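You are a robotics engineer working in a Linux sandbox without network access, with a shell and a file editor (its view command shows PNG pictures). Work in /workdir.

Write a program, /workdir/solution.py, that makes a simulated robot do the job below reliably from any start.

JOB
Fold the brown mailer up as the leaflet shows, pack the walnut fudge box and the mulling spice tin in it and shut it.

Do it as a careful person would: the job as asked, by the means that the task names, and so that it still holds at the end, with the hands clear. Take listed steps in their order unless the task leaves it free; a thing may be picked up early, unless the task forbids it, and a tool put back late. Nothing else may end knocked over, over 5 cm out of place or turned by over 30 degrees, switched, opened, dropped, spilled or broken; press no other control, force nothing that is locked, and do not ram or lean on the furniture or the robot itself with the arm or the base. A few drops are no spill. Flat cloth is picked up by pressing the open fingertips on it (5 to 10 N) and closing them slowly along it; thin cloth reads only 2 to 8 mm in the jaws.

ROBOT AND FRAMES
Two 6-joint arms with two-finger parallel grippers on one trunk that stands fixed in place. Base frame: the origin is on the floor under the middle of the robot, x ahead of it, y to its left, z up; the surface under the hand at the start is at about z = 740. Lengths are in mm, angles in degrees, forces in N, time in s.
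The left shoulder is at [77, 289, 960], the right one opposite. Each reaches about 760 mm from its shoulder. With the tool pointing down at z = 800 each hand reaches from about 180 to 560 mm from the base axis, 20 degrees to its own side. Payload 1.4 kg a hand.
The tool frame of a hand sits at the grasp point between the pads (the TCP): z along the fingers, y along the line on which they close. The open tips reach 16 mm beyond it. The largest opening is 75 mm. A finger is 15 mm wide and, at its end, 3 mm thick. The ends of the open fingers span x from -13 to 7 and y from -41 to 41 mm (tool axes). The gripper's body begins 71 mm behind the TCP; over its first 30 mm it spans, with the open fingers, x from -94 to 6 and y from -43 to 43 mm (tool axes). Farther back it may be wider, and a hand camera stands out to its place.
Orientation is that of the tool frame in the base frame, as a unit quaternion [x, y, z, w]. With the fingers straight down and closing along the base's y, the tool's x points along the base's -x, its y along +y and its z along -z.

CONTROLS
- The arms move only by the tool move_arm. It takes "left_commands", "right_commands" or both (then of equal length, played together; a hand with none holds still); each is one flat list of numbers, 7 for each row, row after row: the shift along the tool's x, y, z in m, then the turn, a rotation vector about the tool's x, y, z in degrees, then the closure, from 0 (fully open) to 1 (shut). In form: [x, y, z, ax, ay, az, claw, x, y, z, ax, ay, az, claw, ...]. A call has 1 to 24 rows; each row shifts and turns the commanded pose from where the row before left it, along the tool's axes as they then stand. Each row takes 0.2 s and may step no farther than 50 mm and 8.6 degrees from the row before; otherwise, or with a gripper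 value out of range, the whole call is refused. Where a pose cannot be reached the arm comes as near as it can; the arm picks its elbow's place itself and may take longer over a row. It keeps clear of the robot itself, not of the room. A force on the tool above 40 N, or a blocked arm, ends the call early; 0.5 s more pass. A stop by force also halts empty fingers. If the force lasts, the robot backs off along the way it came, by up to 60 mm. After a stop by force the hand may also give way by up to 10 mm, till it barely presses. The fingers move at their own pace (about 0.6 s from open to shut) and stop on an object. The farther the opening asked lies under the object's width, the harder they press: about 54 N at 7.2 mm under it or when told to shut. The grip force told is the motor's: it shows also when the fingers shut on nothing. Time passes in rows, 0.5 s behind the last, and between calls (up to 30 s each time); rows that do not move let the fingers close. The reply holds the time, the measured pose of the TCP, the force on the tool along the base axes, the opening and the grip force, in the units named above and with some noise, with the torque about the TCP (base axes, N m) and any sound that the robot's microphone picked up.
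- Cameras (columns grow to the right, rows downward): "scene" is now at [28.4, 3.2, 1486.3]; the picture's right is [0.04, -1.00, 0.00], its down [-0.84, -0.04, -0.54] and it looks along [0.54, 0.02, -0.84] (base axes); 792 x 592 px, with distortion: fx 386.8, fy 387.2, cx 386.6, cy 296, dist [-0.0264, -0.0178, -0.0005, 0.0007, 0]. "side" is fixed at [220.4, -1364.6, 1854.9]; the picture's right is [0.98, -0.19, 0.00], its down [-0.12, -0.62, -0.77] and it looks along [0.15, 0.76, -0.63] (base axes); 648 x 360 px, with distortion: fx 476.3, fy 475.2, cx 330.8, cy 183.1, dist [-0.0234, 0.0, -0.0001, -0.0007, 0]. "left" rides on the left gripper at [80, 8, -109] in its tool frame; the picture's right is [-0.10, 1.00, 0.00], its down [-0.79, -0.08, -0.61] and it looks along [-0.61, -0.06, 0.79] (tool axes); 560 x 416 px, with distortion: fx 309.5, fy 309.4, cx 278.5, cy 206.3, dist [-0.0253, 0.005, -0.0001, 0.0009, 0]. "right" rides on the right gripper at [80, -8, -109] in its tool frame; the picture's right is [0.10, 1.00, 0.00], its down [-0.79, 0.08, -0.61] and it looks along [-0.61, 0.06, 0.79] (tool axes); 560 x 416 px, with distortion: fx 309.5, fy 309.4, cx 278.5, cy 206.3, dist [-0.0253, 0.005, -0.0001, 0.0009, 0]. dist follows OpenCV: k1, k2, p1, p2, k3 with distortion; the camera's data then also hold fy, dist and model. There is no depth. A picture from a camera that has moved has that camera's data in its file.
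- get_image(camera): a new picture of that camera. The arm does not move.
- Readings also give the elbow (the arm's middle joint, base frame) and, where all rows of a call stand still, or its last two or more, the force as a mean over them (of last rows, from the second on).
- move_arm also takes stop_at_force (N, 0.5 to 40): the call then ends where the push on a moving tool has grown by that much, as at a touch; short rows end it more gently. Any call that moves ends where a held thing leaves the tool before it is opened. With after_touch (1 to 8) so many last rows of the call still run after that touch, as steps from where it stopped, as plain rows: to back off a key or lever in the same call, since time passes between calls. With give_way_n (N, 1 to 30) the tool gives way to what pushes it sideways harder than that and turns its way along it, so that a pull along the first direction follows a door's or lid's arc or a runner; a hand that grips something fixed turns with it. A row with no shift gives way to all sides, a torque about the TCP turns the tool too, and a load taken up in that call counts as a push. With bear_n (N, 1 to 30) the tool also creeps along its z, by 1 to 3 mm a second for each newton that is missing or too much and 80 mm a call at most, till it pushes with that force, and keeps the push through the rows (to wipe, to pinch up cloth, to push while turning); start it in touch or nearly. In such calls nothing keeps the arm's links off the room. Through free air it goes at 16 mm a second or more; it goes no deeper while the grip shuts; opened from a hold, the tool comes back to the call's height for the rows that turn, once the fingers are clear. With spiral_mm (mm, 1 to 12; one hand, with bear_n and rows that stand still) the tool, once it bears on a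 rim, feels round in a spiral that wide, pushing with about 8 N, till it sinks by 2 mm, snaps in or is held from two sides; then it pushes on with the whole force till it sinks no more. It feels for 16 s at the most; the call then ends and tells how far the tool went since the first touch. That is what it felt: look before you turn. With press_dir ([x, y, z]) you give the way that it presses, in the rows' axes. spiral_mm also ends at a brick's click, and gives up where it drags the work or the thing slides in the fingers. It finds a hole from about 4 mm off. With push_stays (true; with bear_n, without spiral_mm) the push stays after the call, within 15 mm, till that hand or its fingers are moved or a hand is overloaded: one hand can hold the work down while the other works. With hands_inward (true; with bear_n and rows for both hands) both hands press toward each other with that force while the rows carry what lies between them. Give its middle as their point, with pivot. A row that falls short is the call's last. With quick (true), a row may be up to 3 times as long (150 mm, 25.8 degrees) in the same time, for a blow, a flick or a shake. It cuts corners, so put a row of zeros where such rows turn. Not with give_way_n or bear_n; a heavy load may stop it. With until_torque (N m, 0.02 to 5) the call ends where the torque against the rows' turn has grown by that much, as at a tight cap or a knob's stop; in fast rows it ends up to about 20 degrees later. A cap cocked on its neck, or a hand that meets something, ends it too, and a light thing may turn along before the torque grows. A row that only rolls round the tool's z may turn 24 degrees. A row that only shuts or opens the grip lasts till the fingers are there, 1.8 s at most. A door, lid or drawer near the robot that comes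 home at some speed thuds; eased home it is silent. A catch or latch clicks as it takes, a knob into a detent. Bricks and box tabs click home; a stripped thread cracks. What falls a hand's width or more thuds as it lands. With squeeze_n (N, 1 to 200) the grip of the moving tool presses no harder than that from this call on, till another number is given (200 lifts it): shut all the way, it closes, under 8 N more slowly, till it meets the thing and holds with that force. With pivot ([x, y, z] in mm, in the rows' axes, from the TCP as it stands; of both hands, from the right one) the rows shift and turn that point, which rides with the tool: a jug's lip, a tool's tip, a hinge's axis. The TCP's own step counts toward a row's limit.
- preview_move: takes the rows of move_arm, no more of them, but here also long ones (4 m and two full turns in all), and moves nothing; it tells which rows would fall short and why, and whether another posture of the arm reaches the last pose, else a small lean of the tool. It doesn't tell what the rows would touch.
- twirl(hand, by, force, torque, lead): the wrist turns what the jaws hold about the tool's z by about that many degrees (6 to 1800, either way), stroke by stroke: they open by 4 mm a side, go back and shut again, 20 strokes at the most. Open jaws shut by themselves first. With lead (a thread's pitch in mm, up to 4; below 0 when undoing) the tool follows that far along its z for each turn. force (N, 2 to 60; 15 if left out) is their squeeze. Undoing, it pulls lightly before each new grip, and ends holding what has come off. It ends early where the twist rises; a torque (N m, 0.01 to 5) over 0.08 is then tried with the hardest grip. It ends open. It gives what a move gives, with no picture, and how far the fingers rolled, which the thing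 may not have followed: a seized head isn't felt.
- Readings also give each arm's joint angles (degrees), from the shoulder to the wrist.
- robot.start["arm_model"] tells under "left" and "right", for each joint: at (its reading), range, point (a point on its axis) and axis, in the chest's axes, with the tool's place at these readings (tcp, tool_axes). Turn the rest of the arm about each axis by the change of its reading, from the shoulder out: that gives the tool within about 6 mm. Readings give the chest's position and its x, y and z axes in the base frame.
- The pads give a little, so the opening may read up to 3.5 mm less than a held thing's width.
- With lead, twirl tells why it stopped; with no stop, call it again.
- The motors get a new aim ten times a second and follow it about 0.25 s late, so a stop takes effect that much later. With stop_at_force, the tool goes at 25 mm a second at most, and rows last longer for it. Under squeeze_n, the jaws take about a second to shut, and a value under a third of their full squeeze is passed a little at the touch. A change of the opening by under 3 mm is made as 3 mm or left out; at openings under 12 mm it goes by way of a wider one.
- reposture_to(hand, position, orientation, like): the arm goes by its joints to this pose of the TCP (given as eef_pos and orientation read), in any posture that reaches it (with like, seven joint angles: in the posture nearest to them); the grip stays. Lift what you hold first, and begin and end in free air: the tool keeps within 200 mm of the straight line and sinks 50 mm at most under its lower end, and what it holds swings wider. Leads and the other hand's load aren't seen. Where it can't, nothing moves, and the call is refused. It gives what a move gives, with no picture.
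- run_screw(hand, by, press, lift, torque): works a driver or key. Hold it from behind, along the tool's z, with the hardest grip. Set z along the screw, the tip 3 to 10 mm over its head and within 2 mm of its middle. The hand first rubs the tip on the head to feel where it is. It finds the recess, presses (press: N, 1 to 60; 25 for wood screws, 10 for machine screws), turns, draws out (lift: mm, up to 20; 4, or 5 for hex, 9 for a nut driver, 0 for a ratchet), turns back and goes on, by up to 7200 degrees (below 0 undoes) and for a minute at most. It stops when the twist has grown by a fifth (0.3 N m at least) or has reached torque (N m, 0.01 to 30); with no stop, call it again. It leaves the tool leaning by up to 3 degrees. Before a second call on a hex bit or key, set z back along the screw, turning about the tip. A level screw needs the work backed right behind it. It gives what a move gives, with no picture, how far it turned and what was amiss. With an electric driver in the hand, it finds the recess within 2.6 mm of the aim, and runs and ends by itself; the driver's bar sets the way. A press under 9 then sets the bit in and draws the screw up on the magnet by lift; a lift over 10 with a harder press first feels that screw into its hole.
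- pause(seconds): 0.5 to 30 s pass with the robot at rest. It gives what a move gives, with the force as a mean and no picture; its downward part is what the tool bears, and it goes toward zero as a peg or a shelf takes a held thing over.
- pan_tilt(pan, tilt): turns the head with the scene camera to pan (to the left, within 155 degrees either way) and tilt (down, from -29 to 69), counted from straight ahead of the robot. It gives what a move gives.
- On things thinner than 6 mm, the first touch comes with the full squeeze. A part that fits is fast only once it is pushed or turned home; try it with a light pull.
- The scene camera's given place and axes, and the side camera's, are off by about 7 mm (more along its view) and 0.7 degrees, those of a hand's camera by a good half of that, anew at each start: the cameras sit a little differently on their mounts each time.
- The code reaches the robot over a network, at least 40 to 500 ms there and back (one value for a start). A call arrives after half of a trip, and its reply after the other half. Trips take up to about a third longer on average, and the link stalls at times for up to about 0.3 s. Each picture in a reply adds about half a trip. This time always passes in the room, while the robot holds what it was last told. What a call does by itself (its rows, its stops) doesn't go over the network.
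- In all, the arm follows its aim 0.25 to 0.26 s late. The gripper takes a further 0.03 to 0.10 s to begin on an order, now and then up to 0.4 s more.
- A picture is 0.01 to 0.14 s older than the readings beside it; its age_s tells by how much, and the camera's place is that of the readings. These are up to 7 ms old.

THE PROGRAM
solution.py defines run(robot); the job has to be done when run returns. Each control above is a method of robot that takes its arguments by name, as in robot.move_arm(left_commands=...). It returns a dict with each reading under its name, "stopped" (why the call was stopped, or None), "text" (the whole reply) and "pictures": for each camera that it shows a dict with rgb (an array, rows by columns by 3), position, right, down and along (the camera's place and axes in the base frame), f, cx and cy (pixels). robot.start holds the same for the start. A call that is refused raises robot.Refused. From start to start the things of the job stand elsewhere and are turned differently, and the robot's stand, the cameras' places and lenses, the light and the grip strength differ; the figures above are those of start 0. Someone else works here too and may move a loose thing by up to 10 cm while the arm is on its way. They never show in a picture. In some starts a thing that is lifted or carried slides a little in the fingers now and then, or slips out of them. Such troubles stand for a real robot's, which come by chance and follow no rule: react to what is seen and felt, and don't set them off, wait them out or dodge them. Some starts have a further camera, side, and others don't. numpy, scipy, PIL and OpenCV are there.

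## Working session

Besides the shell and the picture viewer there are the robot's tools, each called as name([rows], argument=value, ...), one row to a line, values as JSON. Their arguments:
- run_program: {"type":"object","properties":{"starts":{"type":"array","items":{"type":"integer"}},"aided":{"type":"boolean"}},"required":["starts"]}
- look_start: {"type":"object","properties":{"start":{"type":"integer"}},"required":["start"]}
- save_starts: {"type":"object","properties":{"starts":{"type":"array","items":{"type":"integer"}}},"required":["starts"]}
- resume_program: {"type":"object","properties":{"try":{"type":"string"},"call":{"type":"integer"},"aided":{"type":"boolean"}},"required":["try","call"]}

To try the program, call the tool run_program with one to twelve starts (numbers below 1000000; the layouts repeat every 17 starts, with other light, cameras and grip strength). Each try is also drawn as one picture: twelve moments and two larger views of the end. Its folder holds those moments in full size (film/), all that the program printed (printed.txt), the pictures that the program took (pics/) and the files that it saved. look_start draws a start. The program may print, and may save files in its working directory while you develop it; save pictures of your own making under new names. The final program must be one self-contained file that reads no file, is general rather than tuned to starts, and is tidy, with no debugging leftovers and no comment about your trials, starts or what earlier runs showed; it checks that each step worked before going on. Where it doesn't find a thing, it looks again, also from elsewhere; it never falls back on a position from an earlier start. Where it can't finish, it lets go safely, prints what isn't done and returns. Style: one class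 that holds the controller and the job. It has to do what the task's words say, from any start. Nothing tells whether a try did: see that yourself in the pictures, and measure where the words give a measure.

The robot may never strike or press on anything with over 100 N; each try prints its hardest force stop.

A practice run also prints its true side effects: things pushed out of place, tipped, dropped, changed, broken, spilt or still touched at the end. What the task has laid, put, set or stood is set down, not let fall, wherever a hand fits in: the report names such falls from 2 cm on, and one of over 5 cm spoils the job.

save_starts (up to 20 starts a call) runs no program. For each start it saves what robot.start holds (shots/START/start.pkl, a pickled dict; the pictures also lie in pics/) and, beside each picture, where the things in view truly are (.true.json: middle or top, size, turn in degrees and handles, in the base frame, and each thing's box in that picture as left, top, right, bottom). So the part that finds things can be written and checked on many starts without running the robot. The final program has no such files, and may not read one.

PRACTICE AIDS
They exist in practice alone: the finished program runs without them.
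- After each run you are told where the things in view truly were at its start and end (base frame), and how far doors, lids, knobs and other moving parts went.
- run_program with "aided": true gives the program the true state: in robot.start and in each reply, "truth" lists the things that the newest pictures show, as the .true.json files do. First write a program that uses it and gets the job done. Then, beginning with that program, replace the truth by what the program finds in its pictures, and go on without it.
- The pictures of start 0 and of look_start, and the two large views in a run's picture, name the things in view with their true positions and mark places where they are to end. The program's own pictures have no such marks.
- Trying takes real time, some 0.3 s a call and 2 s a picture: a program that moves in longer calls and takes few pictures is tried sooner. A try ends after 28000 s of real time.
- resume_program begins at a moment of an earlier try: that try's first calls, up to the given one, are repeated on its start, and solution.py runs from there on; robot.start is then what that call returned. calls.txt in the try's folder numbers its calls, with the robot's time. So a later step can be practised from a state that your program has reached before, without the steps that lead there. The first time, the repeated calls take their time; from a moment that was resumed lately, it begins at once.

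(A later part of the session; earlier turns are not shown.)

```bash
cd /workdir; ls; cd dev; python3 final.py; wc -l ../src/*.py ../solution.py
```

```text
dev
pics
runs
shots
solution.py
src
src_060
src_061
src_064
src_071
src_075
start0
tmp
long 404 124 np.abs(end - start).max() / 5 * by_joints, np.linalg.norm((k
long 450 127 ways = {hand: Key(goal, width) for hand, goal in goals.items
long 531 123 inside, outside = (self.sample(picture, values, place(at, ou
long 611 122 points = place(pose([*x[:2], 0], rz(x[2])), on_panels({**fol
long 677 121 """Find the mailer anew. Each scan lists changes to its fold
long 685 121 self.box, fitted, share = self.fit_mailer(picture, self.spot
long 814 121 for goal in [goal for goal in goals if goal[0, 3] > 260 and 
long 851 121 self.travel({hand: [Key(above(hand, 75, 20), OPEN), above(ha
long 935 124 return {hand: [Key(tool(hand, end, swings[hand, end], *stage
long 945 123 self.move({hand: [self.key[hand]] * 2 + [pose(trail) @ self.
long 964 123 While it lies low, the jaws are never asked to shut so far t
long 970 123 return end * place(inverse(self.box) @ self.where(hand), [5,
long 983 123 (min(roll, 8), OPEN, 0, dict(free, lift=5)), (2, OPEN, 0, di
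long 994 121 self.move(keys(NAME, (4, 67, 1, dict(ask=shut - 5 * risen)),
long 1003 132 self.move(keys(NAME, (top / 2, 64, 2, dict(ask=shut - 3)), (
long 1025 125 self.move({hand: [key(hand, min(roll, 44), 30), key(hand, mi
long 1026 123 key(hand, 38, 66, force=0, lift=7, pin=pin)] for hand in han
long 1037 121 self.approach({hand: [key(hand, 20, OPEN, force=0, lift=lift
long 1094 122 """Take the front wall in the jaws, slide the mailer by it t
long 1181 124 self.move({hand: [self.fork_key(hand, 0, v, z, 55, 25, OPEN)
long 1200 122 self.move({hand: [self.fork_key(hand, 5, 58, 48, 25, 38, 46)
long 1204 131 self.move({hand: [self.fork_key(hand, 21, 73, 20 + rise, 2, 
long 1228 124 self.attempt(f'lock the {NAME[hand]} side wall', partial(sel
long 1361 123 folds = dict(back=90, lid=np.interp(angle, [0, 25, 55, 95, 1
long 1397 126 """Roll the tuck flap well past square in the jaws; what the
long 1401 128 most = next((angle for angle in range(110, 96, -2) if self.r
long 1420 123 """The waypoint with the front finger on the tuck flap, and 
long 1436 125 """Bend the tuck flap toward the lid, take their ridge betwe
long 1443 123 way = [self.ridge_key(hand, max(lid, ajar - tuck / 12), tuck
long 1527 122 *(step(f'lock the {NAME[hand]} side wall', self.fold_side, s
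1563 lines
   234 ../src/0_head.py
   242 ../src/1_arm.py
   256 ../src/2_see.py
   106 ../src/3_cal.py
   118 ../src/4_things.py
   148 ../src/5_fold.py
   220 ../src/6_sides.py
   217 ../src/7_lid.py
    67 ../src/8_job.py
  1562 ../solution.py
  3170 total
```

```bash
cd /workdir; cat src/0_head.py src/1_arm.py
```

```text
"""Fold a one-piece mailer with two arms, pack two things in it and shut it.

Lengths are in mm and angles in degrees. The mailer's frame has its origin on the table under
the middle of its floor, with u toward the lid, v to the left and z up.
"""
import re
from collections import namedtuple
from contextlib import suppress
from functools import partial
from itertools import product

import cv2
import numpy as np
from scipy.ndimage import gaussian_filter, grey_closing, map_coordinates, maximum_filter
from scipy.optimize import least_squares
from scipy.spatial.transform import Rotation

LEFT, RIGHT = 1, -1
NAME = {LEFT: 'left', RIGHT: 'right'}
TABLE = 740.0
CARD = 3.0
TRIES = 5

# The arms: the joints that move, their stiffness (N m/rad), flex (deg/N m) and play (deg).
JOINTS = [0, 1, 3, 4, 5, 6]
STIFFNESS = np.array([350, 420, 300, 18, 17, 15.])
FLEX = np.array([0, .02, .08, .2, .1, .06])
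PLAY = np.array([0, 0, 0, .14, .1, .1])
STRAIGHT = 24.0  # the elbow's angle is kept above this, well short of a stretched arm
OPEN = 75.0
TIP = np.array([0, 0, 16.])
# A finger's cross sections in the tool's frame: z, least x, greatest x, thickness.
FINGER = np.array([(-50, -90, 6, 28), (-35, -50, 6, 18), (-20, -35, 6, 10), (0, -15, 6, 5), (16, -2, 5.5, 2.5)])
# The hand's outermost points in the tool's frame: open fingertips, body and camera.
HULL = np.array([(x, y * side, z) for x, y, z in ((0, 41, 16), (6, 52, -66), (-94, 52, -52), (91, 19, -98))
                 for side in (1, -1)], float)
# What is calibrated for each arm, with its spread: joint zeros, the base's shift and tilt,
# the camera's shift and turn on its mount, and a common scale.
SPREAD = np.array([4] * 6 + [15] * 3 + [.3] * 2 + [4, 4, 6] + [.5] * 3 + [.003])
TYPICAL = np.array([0] * 9 + [-.1, -.8] + [0] * 6 + [.005])

# The panels of the left half as they lie flat: parent, a point of the crease, its axis, corners.
PANELS = {
    'floor': (None, None, None, [(-59, 98), (59, 98)]),
    'front': ('floor', (-59, 0), (0, 1), [(-121.5, 95), (-59, 95)]),
    'back': ('floor', (59, 0), (0, -1), [(59, 95), (121.5, 95)]),
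    'lid': ('back', (122, 0), (0, -1), [(122, 87), (236, 87)]),
    'tuck': ('lid', (236, 0), (0, -1), [(236, 82), (277, 82), (287, 77), (291.5, 67)]),
    'front ear': ('front', (0, 95), (1, 0), [(-118, 95), (-118, 124), (-103.5, 148.3), (-62, 148.3), (-62, 95)]),
    'back ear': ('back', (0, 95), (1, 0), [(62, 95), (62, 148.3), (103.5, 148.3), (118, 124), (118, 95)]),
    'outer': ('floor', (0, 98.2), (1, 0), [(-59.5, 98), (-59.5, 161), (59.5, 161), (59.5, 98)]),
    'top': ('outer', (0, 161.3), (1, 0), [(-56, 161.3), (-56, 168.6), (56, 168.6), (56, 161.3)]),
    'inner': ('top', (0, 168.6), (1, 0), [(-56, 168.6), (-54.5, 227), (54.5, 227), (56, 168.6)]),
    'wing': ('lid', (0, 87), (1, 0), [(124, 87), (127, 98), (133, 108.5), (143, 120), (156, 131), (172, 140),
                                      (212, 140), (228, 87)]),
}
WHOLE = ('floor', 'front', 'back', 'lid', 'tuck')
# How a side's outer wall, top and inner wall may lie when it is not locked.
SPRUNG = (48, 50, 62), (20, 55, 45), (10, 22, 60), (45, 10, 10), (0, 0, 0)

# The things to pack, the lower one first: each with its size, the map in which it stands out from
# the table, the height at which its outline shows there, and the inset of a frame printed on it.
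Thing = namedtuple('Thing', 'name length width height look level frame')
FUDGE = Thing('walnut fudge box', 110, 52, 20, 'pale', 20, 4.5)
TIN = Thing('mulling spice tin', 85, 50, 18, 'red', 12, None)

# A waypoint of a hand: its true pose, the jaws' opening, and the force that it is to bear.
Key = namedtuple('Key', 'pose width force', defaults=(None, (0, 0, 0)))


class Stuck(Exception):
    """A step that cannot be done or did not work."""


def unit(v):
    return np.asarray(v, float) / np.linalg.norm(v)


def turn(vector):
    """The rotation matrix of a rotation vector given in degrees."""
    return cv2.Rodrigues(np.radians(np.asarray(vector, float)))[0]


def turn_of(matrix):
    """The rotation vector, in degrees, of a rotation matrix."""
    if np.trace(matrix) < 2.99:
        return np.degrees(cv2.Rodrigues(np.ascontiguousarray(matrix))[0].ravel())
    return np.degrees((matrix - matrix.T)[[2, 0, 1], [1, 2, 0]] / 2)


def rx(angle):
    return turn([angle, 0, 0])


def ry(angle):
    return turn([0, angle, 0])


def rz(angle):
    return turn([0, 0, angle])


def pose(point, axes=np.eye(3)):
    matrix = np.eye(4)
    matrix[:3, :3], matrix[:3, 3] = axes, point
    return matrix


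def inverse(matrix):
    return pose(-matrix[:3, :3].T @ matrix[:3, 3], matrix[:3, :3].T)


def place(matrix, points):
    return np.asarray(points, float) @ matrix[:3, :3].T + matrix[:3, 3]


def twist(six):
    """The pose of a shift and a rotation vector."""
    return pose(six[:3], turn(six[3:]))


def twist_of(matrix):
    return np.r_[matrix[:3, 3], turn_of(matrix[:3, :3])]


def nearest_rotation(matrix):
    u, _, vt = np.linalg.svd(matrix)
    return u @ vt


def wrench(force, lever=(0, 0, 0)):
    """A force (N) with its moment (N mm) about the middle of the fingertips."""
    return np.asarray(force, float) if len(force) == 6 else np.r_[force, np.cross(lever, force)]


def on_table(x, y, yaw=0.):
    return pose([x, y, TABLE], rz(yaw))


def grid(*axes):
    return np.stack(np.meshgrid(*axes, indexing='ij'), -1).reshape(-1, len(axes))


def raised(matrix, height):
    return pose([0, 0, height]) @ matrix


def panel_frames(folds):
    """For each (panel, side) the pose that takes its flat corners to where the folds put them."""
    frames = {('floor', 0): np.eye(4)}
    for name, (parent, point, axis, _) in list(PANELS.items())[1:]:
        for side in (0,) if name in WHOLE else (LEFT, RIGHT):
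            crease = np.array([point[0], point[1] * side, CARD / 2])
            spin = turn(np.array([axis[0] * side, axis[1], 0]) * folds.get((name, side), 0))
            frames[name, side] = frames[parent, 0 if parent in WHOLE else side] @ pose(crease - spin @ crease, spin)
    return frames


def panel_corners(name, side):
    corners = np.array(PANELS[name][3], float)
    return corners * [1, side] if side else np.vstack([corners, corners[::-1] * [1, -1]])


def panels_met(eye, points, folds):
    """For each ray from the eye through a point, the number of the first panel that it meets, or -1."""
    first, nearest = np.full(len(points), -1), np.full(len(points), np.inf)
    for number, (key, frame) in enumerate(panel_frames(folds).items()):
        start, ends = place(inverse(frame), eye), place(inverse(frame), points)
        for face in 0, CARD:
            reach = (face - start[2]) / (ends[:, 2] - start[2] + 1e-9)
            met = (reach < nearest) & (eye[2] + reach * (points[:, 2] - eye[2]) > 1)
            met &= within(panel_corners(*key), start + reach[:, None] * (ends - start))
            first[met], nearest[met] = number, reach[met]
    return first


def on_panels(folds, numbers, points):
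    """Where the folds put points of the flat blank, each on the panel of its number."""
    frames = np.array(list(panel_frames(folds).values()))[numbers]
    return np.einsum('nij,nj->ni', frames[:, :3, :3], points) + frames[:, :3, 3]


def silhouette(eye, folds, spacing):
    """The mailer's outline from an eye: its points' panels, their places on the flat blank, and the way outward."""
    numbers, flat, ways = [], [], []
    for number, (key, frame) in enumerate(panel_frames(folds).items()):
        corners = panel_corners(*key)
        for a, b in zip(corners, np.roll(corners, -1, 0)):
            length = np.linalg.norm(b - a)
            for along in np.linspace(3, length - 3, int(length / spacing) + 1) if length >= 9 else []:
                for face, sign in product((0, CARD), (1, -1)):
                    numbers.append(number)
                    flat.append([*a + (b - a) * along / length, face])
                    ways.append(sign * frame[:3, :2] @ (b - a))
    numbers, flat = np.array(numbers), np.array(flat)
    points = on_panels(folds, numbers, flat)
    outward = np.cross(ways, points - eye)
    outward /= np.linalg.norm(outward, axis=1)[:, None]
    inside, beside, beyond = (panels_met(eye, points + outward * step, folds) >= 0 for step in (-.2, .2, 7))
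    keep = inside & ~beside & ~beyond & (points[:, 2] > 1)
    return numbers[keep], flat[keep], outward[keep]


def finger_surface(width):
    """Points on both fingers, in the tool's frame."""
    z = np.arange(-40., 16.5)
    low, high, thick = (np.interp(z, FINGER[:, 0], FINGER[:, k]) for k in (1, 2, 3))
    return np.vstack([np.c_[low + share * (high - low), side * (width / 2 + out * thick), z]
                      for share in (0, .5, 1) for out in (0, 1) for side in (1, -1)])


def within(corners, points):
    """Which points lie inside a convex polygon."""
    edges, offsets = np.roll(corners, -1, 0) - corners, points[:, None, :2] - corners
    sides = edges[:, 0] * offsets[..., 1] - edges[:, 1] * offsets[..., 0]
    return (sides >= 0).all(1) | (sides <= 0).all(1)


def apart(a, b):
    """How far two poses on the table differ, at 150 mm from their middles."""
    offset = twist_of(inverse(a) @ b)
    return np.linalg.norm(offset[:2]) + 150 * abs(np.radians(offset[5]))


def side_folds(side, outer, top, inner):
    return {('outer', side): outer, ('top', side): top, ('inner', side): inner}


DOWN = np.diag([-1., 1, -1])


class MailerJob:
    """The controller of the two arms and the job that they do."""

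    def __init__(self, robot):
        self.robot = robot
        self.reply = robot.start
        self.model, self.mount, self.error, self.miss = {}, {}, {}, dict.fromkeys(NAME, np.inf)
        self.command, self.key, self.joints, self.trim = {}, {}, {}, {}
        chest = np.array([0, 0, robot.start['chest position'][2]])
        for hand, name in NAME.items():
            arm = robot.start['arm_model'][name]
            self.model[hand] = dict(
                at=np.array(arm['at'], float)[JOINTS], range=np.array(arm['range'], float)[JOINTS],
                point=np.array(arm['point'], float)[JOINTS] + chest,
                axis=[unit(arm['axis'][j]) for j in JOINTS],
                tool=pose(arm['tcp'] + chest, nearest_rotation(np.array(arm['tool_axes']).T)))
            self.mount[hand] = inverse(self.reading(hand)) @ self.given_pose(robot.start['pictures'][name])
            self.error[hand] = TYPICAL.copy()
            self.rebase(hand)
        self.random = {hand: np.random.default_rng(1) for hand in NAME}
        self.scene_fix = np.eye(4)
        self.box = self.bench = self.home = on_table(370, 0)
        self.folds = dict.fromkeys(panel_frames({}), 0.)
        self.cargo, self.lying, self.held, self.stowed, self.doubted = {}, {}, {}, {}, set()
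        self.heard, self.clicked = '', set()

    # ---------------------------------------------------------------- kinematics

    def chain(self, hand, q):
        """The tool's pose as the motors would read it, with the joints' places and axes."""
        arm, matrix, points, axes = self.model[hand], np.eye(4), [], []
        for point, axis, angle in zip(arm['point'], arm['axis'], q - arm['at']):
            points.append(place(matrix, point))
            axes.append(matrix[:3, :3] @ axis)
            spin = turn(axis * angle)
            matrix = matrix @ pose(point - spin @ point, spin)
        return matrix @ arm['tool'], np.array(points), np.array(axes)

    def torques(self, hand, q, force):
        """The joints' torques (N m) from the arm's weight and from a force on the fingertips."""
        tool, points, axes = self.chain(hand, q)
        middles = [*(points[1:4] + points[2:5]) / 2, points[5], place(tool, [-35, 0, -95])]
        weights = -9.81 * np.array([0, 1.2, 1., .45, .35, .75])
        beyond = np.cumsum(weights[::-1])[::-1]
        moments = np.cumsum((np.vstack([points[0], middles]) * weights[:, None])[::-1], 0)[::-1]
        levers = moments - points * beyond[:, None]
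        weight = axes[:, 0] * levers[:, 1] - axes[:, 1] * levers[:, 0]
        load = wrench(force)
        return weight / 1000, (np.cross(axes, place(tool, TIP) - points) @ load[:3] + axes @ load[3:]) / 1000

    def sag(self, hand, q, force=(0, 0, 0)):
        """How far the links lie from the motors' angles under their load."""
        torque = sum(self.torques(hand, q, force))
        return FLEX * torque + PLAY * np.tanh(torque / .05)

    def base(self, hand, error):
        shoulder = self.model[hand]['point'][1] * [0, 0, 1]
        return pose(shoulder + error[6:9], turn([*error[9:11], 0])) @ pose(-shoulder)

    def true_pose(self, hand, q, force=(0, 0, 0)):
        error = self.error[hand]
        return self.base(hand, error) @ self.chain(hand, q + error[:6] + self.sag(hand, q, force))[0]

    def solve(self, hand, goal, q):
        """The joint angles near q at which the motors read the goal, and how far they miss it."""
        weight, limits = np.array([1, 1, 1, 3.5, 3.5, 3.5]), self.model[hand]['range']
        for _ in range(60):
            tool, points, axes = self.chain(hand, q)
            miss = np.r_[goal[:3, 3] - tool[:3, 3], turn_of(goal[:3, :3] @ tool[:3, :3].T)] * weight
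            if np.linalg.norm(miss) < .03:
                break
            jacobian = np.vstack([np.radians(np.cross(axes, tool[:3, 3] - points)).T, axes.T]) * weight[:, None]
            step = np.linalg.solve(jacobian.T @ jacobian + .008 * np.eye(6), jacobian.T @ miss)
            q = np.clip(q + step * min(1, 20 / np.abs(step).max()), limits[:, 0] - 12, limits[:, 1] + 12)
        return q, np.linalg.norm(miss)

    def motors_for(self, hand, goal, q=None, force=(0, 0, 0)):
        """The motor angles that truly bring the tool to the goal, and their least room to a limit."""
        error, limits = self.error[hand], self.model[hand]['range']
        q = np.array([20, 30, 90, 50, 90, 0.]) if q is None else q
        links, miss = self.solve(hand, inverse(self.base(hand, error)) @ goal, q + error[:6])
        q = links - error[:6]
        q = q - self.sag(hand, q, force)
        room = min((q - limits[:, 0]).min(), (limits[:, 1] - q).min(), q[2] - STRAIGHT)
        return q, room if miss < .5 else -99

    def reaches(self, hand, goals, room):
        return all(self.motors_for(hand, goal)[1] > room for goal in goals)

    def reading(self, hand):
        name = NAME[hand]
        return pose(self.reply[name + '_eef_pos'], Rotation.from_quat(self.reply[name + '_orientation']).as_matrix())

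    def motors(self, hand):
        return self.solve(hand, self.reading(hand), np.array(self.reply[NAME[hand] + '_joint angles'])[JOINTS])[0]

    def where(self, hand):
        """Where the tool truly is."""
        return self.true_pose(hand, self.motors(hand), self.key[hand].force)

    def trail(self, hand):
        """How far the fingertips are from where they were sent."""
        return np.linalg.norm(place(self.where(hand), TIP) - place(self.key[hand].pose, TIP))

    def felt(self, hand):
        return np.array(self.reply[NAME[hand] + '_ft_force'])

    def opening(self, hand):
        return self.reply[NAME[hand] + '_width']

    def squeeze(self, hand):
        return self.reply[NAME[hand] + '_grasp_force']

    # ---------------------------------------------------------------- motion

    def rebase(self, hand):
        """Go on from where the hand has got to."""
        self.command[hand], self.joints[hand], self.trim[hand] = self.reading(hand), self.motors(hand), np.zeros(6)
        width = self.key[hand].width if hand in self.key else self.opening(hand)
        self.key[hand] = Key(self.true_pose(hand, self.joints[hand]), width)

    def play(self, rows, **options):
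        """Send each hand through its rows, each a waypoint with the motor angles that reach it.

        What slips from between the jaws does not end the move; the steps feel for that themselves."""
        count, done = max(map(len, rows.values())), 0
        while done < count:
            commands = {}
            for hand, path in rows.items():
                numbers = []
                for key, q in (path + path[-1:] * count)[done:min(done + 24, count)]:
                    give = np.degrees(self.torques(hand, q, key.force)[1] / STIFFNESS)
                    limits = self.model[hand]['range']
                    aim = self.chain(hand, np.clip(q - give + self.trim[hand], limits[:, 0] + .3, limits[:, 1] - .3))[0]
                    step = twist_of(inverse(self.command[hand]) @ aim)
                    step /= max(1, np.linalg.norm(step[:3]) / 49, np.linalg.norm(step[3:]) / 8.4)
                    numbers += [*step[:3] / 1000, *step[3:], np.clip(1 - key.width / OPEN, 0, 1)]
                    self.command[hand], self.key[hand], self.joints[hand] = self.command[hand] @ twist(step), key, q
                commands[NAME[hand] + '_commands'] = [float(number) for number in numbers]
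            try:
                self.reply = self.robot.move_arm(**commands, **options)
            except self.robot.Refused as refusal:
                self.reply = {**self.reply, 'stopped': str(refusal), 'text': ''}
            text = self.reply['text']
            self.heard += ''.join(re.findall(r'heard: (.*)', text))
            if 'left the tool' in text:
                done += int(re.search(r'in row (\d+)', text)[1])
                count = max(count, done + 3)
                rows = {hand: rows.get(hand, [(self.key[hand], self.joints[hand])]) for hand in NAME}
                self.command = {hand: self.reading(hand) for hand in NAME}
            elif self.reply['stopped'] or 'out of reach' in text:
                for hand in NAME if self.reply['stopped'] else rows:
                    self.rebase(hand)
                raise Stuck(f"a move was cut short ({self.reply['stopped'] or 'out of reach'})")
            else:
                done += 24

    def rows(self, hand, keys, step, by_joints):
        """Cut the way through the waypoints into rows of about the given length."""
        path, last, q = [], self.key[hand], self.joints[hand]
        for key in keys if isinstance(keys, list) else [keys]:
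            key = key if isinstance(key, Key) else Key(key)
            key = key._replace(width=last.width if key.width is None else key.width, force=wrench(key.force))
            start, (end, room) = q, self.motors_for(hand, key.pose, q, key.force)
            if room < 0 and by_joints:
                end, room = self.motors_for(hand, key.pose, None, key.force)
            if room < 0:
                raise Stuck(f'the {NAME[hand]} hand cannot reach its goal')
            ends = place(last.pose, TIP), place(key.pose, TIP)
            lowest = min(place(at, HULL)[:, 2].min() for at in (last.pose, key.pose)) - 8
            spin = turn_of(last.pose[:3, :3].T @ key.pose[:3, :3])
            needs = [np.linalg.norm(ends[1] - ends[0]) / step, np.linalg.norm(spin) / min(6, step * .7),
                     np.abs(end - start).max() / 5 * by_joints, np.linalg.norm((key.force - wrench(last.force))[:3]) / 8, 1]
            for share in np.linspace(0, 1, int(np.ceil(max(needs) - 1e-6)) + 1)[1:]:
                force = (1 - share) * wrench(last.force) + share * key.force
                if by_joints:
                    q = start + share * (end - start)
                    while place(self.true_pose(hand, q), HULL)[:, 2].min() < lowest:
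                        q[1] -= .5
                    goal = self.true_pose(hand, q)
                else:
                    axes = last.pose[:3, :3] @ turn(spin * share)
                    goal = pose(ends[0] + share * (ends[1] - ends[0]) - axes @ TIP, axes)
                q, room = self.motors_for(hand, goal, q, force)
                if room < 0:
                    raise Stuck(f'the {NAME[hand]} hand cannot follow its way')
                path.append((Key(goal, last.width + share * (key.width - last.width), force), q))
            last = key
        return path

    def move(self, ways, step=8, by_joints=False, **options):
        """Move the hands through their waypoints, in straight lines unless by_joints is set."""
        self.play({hand: self.rows(hand, keys, step, by_joints) for hand, keys in ways.items()}, **options)

    def travel(self, ways):
        """Move the hands through free air, and name their last poses outright, since rows add up to an error."""
        for hand in ways:
            self.trim[hand] = np.zeros(6)
        self.move(ways, 35, by_joints=True)
        for hand in ways:
            aim, like = self.command[hand], self.reply[NAME[hand] + '_joint angles']
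            self.dbg_drift(hand)
            with suppress(self.robot.Refused):
                self.reply = self.robot.reposture_to(hand=NAME[hand], position=aim[:3, 3].tolist(), like=list(like),
                                                     orientation=Rotation.from_matrix(aim[:3, :3]).as_quat().tolist())
            self.dbg_drift(hand, True)

    def hold(self, hands, rows=2, width=None, **options):
        """Stand still for some rows, with the jaws going to the given opening."""
        keys = {hand: self.key[hand] if width is None else self.key[hand]._replace(width=width) for hand in hands}
        self.play({hand: [(key, self.joints[hand])] * rows for hand, key in keys.items()}, **options)

    def settle(self, hands):
        """Make up for what the joints trail their command by."""
        for hand in hands:
            self.trim[hand] = np.clip(self.trim[hand] + self.joints[hand] - self.motors(hand), -3, 3)
        self.hold(hands, 1)

    def park(self, hands=(LEFT, RIGHT), width=None):
        goals = {hand: pose([280, 430 * hand, 960], DOWN) for hand in hands}
        ways = {hand: Key(goal, width) for hand, goal in goals.items() if not np.allclose(goal, self.key[hand].pose, atol=.05)}
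        if ways:
            self.travel(ways)

    def spot(self, side, point, axes=DOWN, tip=TIP):
        """The tool's pose with its tip at a point of the mailer, given for the left side."""
        mirror = np.diag([1., side, 1])
        axes = mirror @ axes @ mirror
        return self.box @ pose(mirror @ point - axes @ (mirror @ tip), axes)

    def against(self, side, panel, folds, point, axes, away, gap=0., force=0., width=0.):
        """The waypoint at which the fingers, drawn from a point in the direction away, just touch a panel's outside.

        The panel, the folds, the point and the directions are given for the left side."""
        key = (panel, 0 if panel in WHOLE else LEFT)
        frame = panel_frames({(name, 0 if name in WHOLE else LEFT): angle for name, angle in folds.items()})[key]
        surface = place(inverse(frame) @ pose(point - axes @ TIP, axes), finger_surface(width))
        way, shift = frame[:3, :3].T @ unit(away), 60.
        while shift > -60:
            moved = surface + way * shift
            if (moved[within(panel_corners(*key), moved), 2] > 0).any():
                break
            shift -= .25 if shift < 20 else 1
        goal = self.spot(side, point + unit(away) * (shift + gap), axes)
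        return Key(goal, width, self.box[:3, :3] @ (unit(away) * [1, side, 1]) * force)
```

```bash
cd /workdir; cat src/2_see.py src/3_cal.py
```

```text
    # ---------------------------------------------------------------- pictures

    @staticmethod
    def given_pose(picture):
        axes = np.column_stack([picture['right'], picture['down'], picture['along']])
        return pose(picture['position'], nearest_rotation(axes))

    def look(self, hand=None):
        """A picture from a hand's camera, or else the head's, with the camera's true pose."""
        name = NAME.get(hand, 'scene')
        reply = self.robot.get_image(camera=name)
        self.reply, picture = {**self.reply, **reply}, dict(reply['pictures'][name])
        if hand:
            picture['pose'] = self.where(hand) @ self.mount[hand] @ twist(self.error[hand][11:17])
        else:
            picture['pose'] = self.given_pose(picture) @ self.scene_fix
        return self.develop(picture)

    def develop(self, picture):
        """Add a picture's colours relative to the table's, and maps of how light, brown, red and pale it is."""
        smooth = gaussian_filter(picture['rgb'].astype(np.float32), (.7, .7, 0)) + 6
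        points = grid(np.arange(200, 640, 10), np.arange(-600, 601, 10), [TABLE])
        colours = np.stack([self.sample(picture, smooth[..., k], points) for k in range(3)], -1)
        colours = colours[colours[:, 1] > .6 * np.percentile(colours[colours[:, 1] > 0, 1], 80)]
        warmth = colours[:, 0] / colours[:, 1]
        red, green, blue = np.moveaxis(smooth / np.median(colours[warmth <= np.percentile(warmth, 40)], 0), -1, 0)
        picture.update(light=(red + green + blue) / 3, tint=red - blue, red=np.log(red / green) / .5,
                       brown=np.clip(np.log(red / blue) / .14 - .7, 0, 1), pale=np.log(blue) / .16)
        return picture

    @staticmethod
    def project(picture, points, camera=None):
        local = place(inverse(picture['pose'] if camera is None else camera), points)
        x, y = np.moveaxis(local[..., :2] / np.maximum(local[..., 2:], 1e-3), -1, 0)
        k1, k2, p1, p2 = picture.get('dist', [0] * 4)[:4]
        r2 = np.minimum(x * x + y * y, 2.5)
        gain = 1 + k1 * r2 + k2 * r2 * r2
        column = (x * gain + 2 * p1 * x * y + p2 * (r2 + 2 * x * x)) * picture['f'] + picture['cx']
        row = (y * gain + p1 * (r2 + 2 * y * y) + 2 * p2 * x * y) * picture.get('fy', picture['f']) + picture['cy']
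        return np.stack([column, row], -1)

    def sample(self, picture, values, points):
        """A map's values where the picture shows the points, and zero for points out of view."""
        pixels = self.project(picture, points)
        return map_coordinates(values, [pixels[..., 1], pixels[..., 0]], order=1)

    def search(self, picture, values, outline, outward, start, reach, swing, inset=0, steps=(9, 3, 1)):
        """The pose on the table, near the start, at which a map falls most across an outline, and the least fall.

        The outline has a row of points for each of its sides."""
        for step in steps:
            margin, pitch = 2 + step * .6, np.degrees(step / np.linalg.norm(outline[..., :2], axis=-1).mean())
            shifts, found = grid(*[np.arange(-(reach // step), reach // step + 1) * step] * 2, [0]), []
            for yaw in np.arange(-(swing // pitch), swing // pitch + 1) * pitch:
                at = start @ pose([0, 0, 0], rz(yaw))
                inside, outside = (self.sample(picture, values, place(at, outline + outward * way) + shifts[:, None, None])
                                   for way in (-max(margin, inset), margin))
                falls = np.tanh(inside - outside).mean(-1)
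                scores = falls.min(1) + falls.mean(1)
                found.append((scores.max(), pose(shifts[scores.argmax()]) @ at, falls[scores.argmax()].min()))
            _, start, fall = max(found, key=lambda entry: entry[0])
            reach, swing = step * 1.4, pitch * 1.4
        return start, fall

    def spot_thing(self, picture, thing, near, reach):
        """A thing's likeliest pose within reach of a given one, and how clearly it shows there, up to 1.

        From close by, a frame printed on it is the better mark, since the hand's shadow does not hide it."""
        outward = np.array([[[1, 0, 0]], [[-1, 0, 0]], [[0, 1, 0]], [[0, -1, 0]]])
        outline = outward + np.cross(outward, [0, 0, 1]) * np.linspace(-.75, .75, 7)[:, None]
        if thing.frame and np.linalg.norm((picture['pose'] - near)[:3, 3]) < 260:
            light = np.log(picture['light'])
            ink = maximum_filter(grey_closing(light, 7) - light, 5) / .25
            outline = outline * [thing.length / 2 - thing.frame - 3, thing.width / 2 - thing.frame - 3, 0]
            return self.search(picture, ink, outline + [0, 0, thing.height], -outward, near, reach, 45, 3, (2, 1))
        outline = outline * [thing.length / 2, thing.width / 2, 0] + outward * (thing.height - thing.level) / 2.5
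        return self.search(picture, picture[thing.look], outline + [0, 0, thing.level], outward, near, reach, 90, 13)

    def card_edges(self, picture, camera, points, outward, reach):
        """Where brown gives way to the table near each point: pixels, their normals, and which count."""
        pixels = self.project(picture, points, camera)
        across = self.project(picture, points + outward, camera) - pixels
        along = self.project(picture, points + np.cross(outward, points - camera[:3, 3]) / 300, camera) - pixels
        along /= np.linalg.norm(along, axis=1)[:, None] + 1e-9
        across -= along * (across * along).sum(1)[:, None]
        across /= np.linalg.norm(across, axis=1)[:, None] + 1e-9
        steps = np.arange(-reach - 4, reach + 4.1, .5)
        probes = pixels[:, None] + across[:, None] * steps[:, None]
        light, tint = (map_coordinates(picture[name], [probes[..., 1], probes[..., 0]], order=1, mode='nearest')
                       for name in ('light', 'tint'))
        fall = np.roll(tint, 2, 1) - np.roll(tint, -2, 1)
        sharp = fall / (np.roll(light, 4, 1) + .15)
        sharp[:, :8] = sharp[:, -8:] = 0
        index, best = np.arange(len(points)), np.clip(sharp.argmax(1), 8, len(steps) - 9)
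        before, peak, after = (sharp[index, best + k] for k in (-1, 0, 1))
        offset = steps[best] + np.clip(.25 * (before - after) / np.minimum(before - 2 * peak + after, -1e-6), -.5, .5)
        size = picture['rgb'].shape[1::-1]
        good = (place(inverse(camera), points)[:, 2] > 20) & ((pixels > 4) & (pixels < np.array(size) - 5)).all(1)
        good &= (peak > .07) & (light[index, best + 8] > .35 * light[index, best - 6]) & (light[index, best - 6] > .15)
        return pixels + across * offset[:, None], across, good

    def sight_blank(self, picture, reaches=(36, 28, 20, 12, 6, 3, 3)):
        """The camera's pose in the flat blank's frame, the weight of that fit, and its count of edge points."""
        camera = inverse(self.box) @ picture['pose']
        _, points, outward = silhouette(camera[:3, 3], {}, 4)
        for reach in reaches:
            edges, across, good = self.card_edges(picture, camera, points, outward, reach)

            def misses(x):
                pixels = self.project(picture, points[good], camera @ twist(x))
                return np.r_[((pixels - edges[good]) * across[good]).sum(1), x * np.repeat([.02, .07], 3)]

            fit = least_squares(misses, np.zeros(6), loss='cauchy', f_scale=max(.5, reach / 6))
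            camera = camera @ twist(fit.x)
        slopes = np.column_stack([(misses(step) - misses(0 * step)) / 1e-3 for step in np.eye(6) * 1e-3])
        spread = np.linalg.inv(slopes.T @ slopes) * 1.5 ** 2 + np.diag(np.repeat([.3, .09], 3) ** 2)
        matched = np.abs(fit.fun[:-6]) < 1
        return camera, np.linalg.cholesky(np.linalg.inv(spread)).T, matched.sum() * (matched.sum() > .6 * good.sum())

    def spot_mailer(self, picture, near, reach, swing):
        """The mailer's rough pose, within a reach and a swing of a given one."""
        numbers, flat, outward = silhouette(place(inverse(near), picture['pose'][:3, 3]), self.folds, 30)
        points = on_panels(self.folds, numbers, flat)
        return self.search(picture, picture['brown'], points[None], outward[None], near, reach, swing)[0]

    def fit_mailer(self, picture, box, reaches=(6, 4, 2.5, 2)):
        """The mailer's pose and folds that put its outline on the picture's edges, and the share that fits."""
        folds = dict(self.folds)
        free = [key for key in folds if key[0] in ('back', 'lid', 'tuck', 'wing')]
        for reach in reaches:
            camera = inverse(box) @ picture['pose']
            numbers, flat, outward = silhouette(camera[:3, 3], folds, 5)
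            edges, across, good = self.card_edges(picture, camera, on_panels(folds, numbers, flat), outward, reach)

            def misses(x):
                points = place(pose([*x[:2], 0], rz(x[2])), on_panels({**folds, **dict(zip(free, x[3:]))}, numbers, flat))
                off = ((self.project(picture, points, camera) - edges) * across).sum(1)
                return np.r_[off[good], x[:3] / 20, (x[3:] - [self.folds[key] for key in free]) / 8]

            fit = least_squares(misses, np.r_[0, 0, 0, [folds[key] for key in free]], loss='cauchy',
                                f_scale=max(.6, reach / 4), ftol=1e-4)
            box, folds = box @ pose([*fit.x[:2], 0], rz(fit.x[2])), {**folds, **dict(zip(free, fit.x[3:]))}
        return box, folds, (np.abs(fit.fun[:good.sum()]) < 1).sum() / len(good)

    def best_folds(self, picture, choices):
        """Of several changes to the folds, the one whose panels best explain the picture's colour and shading.

        Where the picture hardly tells them apart, the first one stands."""
        eye, swept = place(inverse(self.box), picture['pose'][:3, 3]), []
        frames = [panel_frames({**self.folds, **choice}) for choice in choices]
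        for key in frames[0]:
            if not all(np.allclose(frames[0][key], other[key]) for other in frames):
                swept += [place(other[key], np.pad(panel_corners(*key), ((0, 0), (0, 1)))) for other in frames]
        swept = np.vstack(swept)
        swept = eye + (swept - eye) * (eye[2] / (eye[2] - swept[:, 2:]))
        low, high = swept.min(0) - 8, swept.max(0) + 8
        pitch = max(1.5, np.sqrt(np.prod((high - low)[:2]) / 6000))
        points = grid(np.arange(low[0], high[0], pitch), np.arange(low[1], high[1], pitch), [0])
        brown, light = (self.sample(picture, picture[name], place(self.box, points)) for name in ('brown', 'light'))
        shade, costs = np.log(light + .1), []
        for choice in choices:
            panels = panels_met(eye, points, {**self.folds, **choice})
            uneven = [np.minimum(np.abs(shade[panels == k] - np.median(shade[panels == k])), .6).sum()
                      for k in np.unique(panels[panels >= 0])]
            costs.append(np.abs(brown - (panels >= 0)).sum() + sum(uneven))
        self.dbg_costs = np.array(costs) * pitch ** 2
        costs[0] -= 100 / pitch ** 2
        return choices[int(np.argmin(costs))]

    def peek(self, hand, target, leans=(12, 0, -15), distance=330):
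        """A picture of a point from a hand's camera, taken from above and from the hand's own side."""
        for swing, lean in product((80, 55, 30, 0), leans):
            axes = rz(-swing * hand) @ ry(-lean) @ DOWN
            camera = target - axes @ ry(14) @ self.mount[hand][:3, 2] * distance
            goal = pose(camera - axes @ self.mount[hand][:3, 3], axes)
            if place(goal, HULL)[:, 0].min() > 190 and self.reaches(hand, [goal], 4):
                self.travel({hand: [Key(goal, OPEN)] * 2})
                break
        picture = self.look(hand)
        self.park([hand])
        return picture

    def views(self, target):
        """Pictures of a point, from the head first, and then from each hand in turn."""
        yield self.look()
        for hand in sorted(NAME, key=lambda hand: -hand * target[1]):
            yield self.peek(hand, target, distance=400)

    def find_blank(self):
        """Find the flat blank, and use it to correct the pose of the head's camera."""
        for pan, tilt in (8, 60), (-20, 55), (30, 55):
            self.reply = self.robot.pan_tilt(pan=pan, tilt=tilt)
            picture = self.look()
            self.box = self.spot_mailer(picture, on_table(380, 0), 240, 75)
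            camera, _, count = self.sight_blank(picture, (8, 5, 3, 3))
            if count > 200:
                self.scene_fix = inverse(self.given_pose(picture)) @ self.box @ camera
                self.bench = on_table(np.clip(380, self.box[0, 3] - 90, self.box[0, 3] + 75), 0)
                return
        raise Stuck('the blank is not in sight')

    def survey(self, *scans):
        """Find the mailer anew. Each scan lists changes to its folds, the expected one first; take over the one seen."""
        for scan in scans:
            self.folds.update(scan[0])
        for picture in self.views(self.box[:3, 3]):
            before = self.box, dict(self.folds)
            for near, reach, swing in (self.box, 125, 35), (self.home, 300, 90):
                self.box = near
                for _ in range(3):
                    self.box, fitted, share = self.fit_mailer(picture, self.spot_mailer(picture, self.box, reach, swing))
                    folds = dict(self.folds)
                    for scan in scans:
                        self.folds.update(self.best_folds(picture, scan))
                    if folds == self.folds:
                        break
                self.dbg_survey(picture, fitted, share)
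                if share > .5:
                    if self.folds['back', 0] > 30 and not any(map(self.stands, NAME)):
                        self.folds['back', 0] = fitted['back', 0] - 1
                    return
                self.box, self.folds = before[0], dict(before[1])
        raise Stuck('the mailer is not in sight')

    def refit(self):
        """Follow the small shifts that the mailer makes under the hands."""
        box, _, share = self.fit_mailer(self.look(), self.box)
        self.dbg_note(f'refit {share:.2f} shift {twist_of(inverse(self.box) @ box)[[0, 1, 5]]} {self.dbg_off(box)}')
        if share > .35:
            self.box = box

    def approach(self, ways):
        """Bring the hands near the mailer, and make sure that it has not been moved meanwhile."""
        self.travel(ways)
        picture = self.look()
        there, _, share = self.fit_mailer(picture, self.spot_mailer(picture, self.box, 125, 35), (4, 2))
        if apart(there, self.box) > 12 and share > max(.3, self.fit_mailer(picture, self.box, (2,))[2] + .1):
            raise Stuck('the mailer has been moved')

    def share_things(self):
        """Give each thing to the hand on whose side it shows."""
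        picture = self.look()
        self.cargo = max(({LEFT: FUDGE, RIGHT: TIN}, {LEFT: TIN, RIGHT: FUDGE}), key=lambda cargo: sum(
            self.spot_thing(picture, thing, on_table(410, 370 * hand), 260)[1] ** 3 for hand, thing in cargo.items()))

    def find_thing(self, hand):
        """Find a hand's thing on the table, with the head's camera or else with that hand's."""
        for target in None, (400, 350), (400, 520), (520, 300), (300, 250):
            picture = self.peek(hand, np.array([target[0], target[1] * hand, TABLE])) if target else self.look()
            at, clear = self.spot_thing(picture, self.cargo[hand], on_table(410, 370 * hand), 260)
            self.dbg_thing(hand, at, clear)
            if clear > .62:
                self.lying[hand] = at
                return
        raise Stuck(f'the {self.cargo[hand].name} is not in sight')
    # ---------------------------------------------------------------- calibration

    def viewpoints(self, hand, count):
        """Well spread postures from which the hand's camera sees the blank, in a short order."""
        random, found = self.random[hand], []
        for _ in range(5000):
            axes = turn([*random.normal(0, 23, 2), 0]) @ rz(random.uniform(-150, 90) * hand) @ DOWN
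            sight = axes @ self.mount[hand][:3, 2]
            target = place(self.box, [random.uniform(-20, 130), random.uniform(-40, 100) * hand, 0])
            camera = target - sight * random.uniform(200, 300)
            goal = pose(camera - axes @ self.mount[hand][:3, 3], axes)
            if sight[2] > -.65 or goal[2, 3] < TABLE + 85:
                continue
            q, room = self.motors_for(hand, goal)
            ahead = np.r_[self.chain(hand, q)[1][3:, 0], camera[0], goal[0, 3]]
            if room > 9 and q[2] > 42 and 225 < ahead.min() and ahead.max() < self.box[0, 3] + 260:
                found.append((q, goal))
            if len(found) == 6 * count:
                break
        if len(found) < count:
            raise Stuck(f'the blank lies too far from the {NAME[hand]} hand')
        chosen = [min(found, key=lambda view: view[1][2, 2])]
        while len(chosen) < count:
            chosen.append(max(found, key=lambda view: min(np.linalg.norm(view[0] - q) for q, _ in chosen)))
        order = [chosen.pop(0)]
        while chosen:
            order.append(chosen.pop(int(np.argmin([np.abs(q - order[-1][0]).max() for q, _ in chosen]))))
        return [q for q, _ in order]

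    def see_fingertips(self, hand, pictures):
        """The pixels of the open fingers' ends, which stand dark against all that was seen."""
        light = gaussian_filter(np.max([picture['rgb'].mean(2) for picture in pictures], 0), .5)
        camera, found = self.mount[hand] @ twist(self.error[hand][11:17]), []
        for side in (1, -1):
            point = np.array([5.5, side * (OPEN / 2 + 1.3), 15.5])
            column, row = self.project(pictures[0], point, camera).astype(int) - [20, 25]
            window = cv2.resize(light[row:row + 45, column:column + 40], None, fx=4, fy=4)
            rows, columns = np.nonzero(window < (np.percentile(window, 2) + np.percentile(window, 70)) / 2)
            if len(rows) and rows.min() > 8:
                top = rows < rows.min() + 5
                found.append((point, (np.array([columns[top].mean(), rows.min()]) - 1.5) / 4 + [column, row]))
        return found

    def fit_arm(self, hand, sights, tips=(), touches=()):
        """Fit the arm's errors to its sights of the blank and its fingertips, and to its touches."""
        sags = [self.sag(hand, sight['q']) for sight in sights]

        def misses(x):
            error = TYPICAL + x * SPREAD
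            base, mount, out = self.base(hand, error), self.mount[hand] @ twist(error[11:17]), [x]
            for sight, sag in zip(sights, sags):
                seen = sight['box'] @ pose(sight['camera'][:3, 3] * (1 + error[17]), sight['camera'][:3, :3])
                camera = base @ self.chain(hand, sight['q'] + error[:6] + sag)[0] @ mount
                out.append(sight['weight'] @ twist_of(inverse(seen) @ camera))
            for point, pixel in tips:
                out.append((self.project(sights[0]['picture'], point, mount) - pixel) / .6)
            for q, height in touches:
                out.append([(place(base @ self.chain(hand, q + error[:6])[0], TIP)[2] - height) / .3])
            return np.concatenate(out)

        fit = least_squares(misses, (self.error[hand] - TYPICAL) / SPREAD, loss='cauchy' if touches else 'soft_l1',
                            f_scale=2.5, max_nfev=8)
        self.error[hand] = TYPICAL + fit.x * SPREAD
        self.key[hand] = self.key[hand]._replace(pose=self.true_pose(hand, self.joints[hand]))
        return np.percentile(np.abs(fit.fun), 80)

    def calibrate(self, hand):
        """Learn where the hand and its camera truly are, with the flat blank as the gauge."""
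        sights, touches, lags = [], [], []
        for q in self.viewpoints(hand, 12):
            self.travel({hand: [Key(self.true_pose(hand, q), OPEN)] * 2})
            picture = self.look(hand)
            lags.append((self.command[hand], self.reading(hand)))
            camera, weight, count = self.sight_blank(picture)
            if count > 50:
                sights.append(dict(q=self.motors(hand), box=self.box, camera=camera, weight=weight, picture=picture))
                self.fit_arm(hand, sights)
        if len(sights) < 6:
            raise Stuck(f'the {NAME[hand]} camera does not see the blank')
        slip = least_squares(lambda x: np.ravel([twist_of(inverse(read) @ twist(x) @ aim) * np.repeat([1, 3], 3)
                                                 for aim, read in lags]), np.zeros(6)).x
        self.command[hand] = twist(slip) @ self.command[hand]
        tips = self.see_fingertips(hand, [sight['picture'] for sight in sights])
        self.fit_arm(hand, sights, tips)
        points = (0, 130), (20, 20), (-80, 50), (90, 70), (0, 195), (-25, 60), (170, 100), (-90, 115)
        goals = [pose(place(self.box, [u, v * hand, CARD + TIP[2]]), rz(-20 * hand) @ DOWN) for u, v in points]
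        for goal in [goal for goal in goals if goal[0, 3] > 260 and self.reaches(hand, [raised(goal, 30), goal], 4)][:3]:
            self.travel({hand: [Key(raised(goal, 30), 0), raised(goal, 8)]})
            self.move({hand: [goal, Key(raised(goal, -1), force=(0, 0, 10))]}, 3)
            q = self.motors(hand)
            if self.felt(hand)[2] > 5:
                touches.append((q + self.sag(hand, q, self.felt(hand)), TABLE + CARD))
            self.move({hand: [goal, raised(goal, 30)]}, 15)
        self.miss[hand] = self.fit_arm(hand, sights, tips, touches)
        self.dbg_note(f'cal {NAME[hand]} sights {len(sights)} tips {len(tips)} touches {len(touches)} miss {self.miss[hand]:.1f} {self.error[hand][:11]}')

    def calibrated(self, hand):
        """Whether the arm's errors explain what it saw and felt, with the blank lying still all the while."""
        before = self.box
        self.survey()
        if self.miss[hand] < 2.5 and apart(before, self.box) < 4:
            self.home = pose([*np.mean([error[6:8] for error in self.error.values()], 0) / 2, 0]) @ on_table(400, 0)
            return True
        self.error[hand], self.miss[hand] = TYPICAL.copy(), np.inf
        self.key[hand] = self.key[hand]._replace(pose=self.true_pose(hand, self.joints[hand]))
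        return False
```

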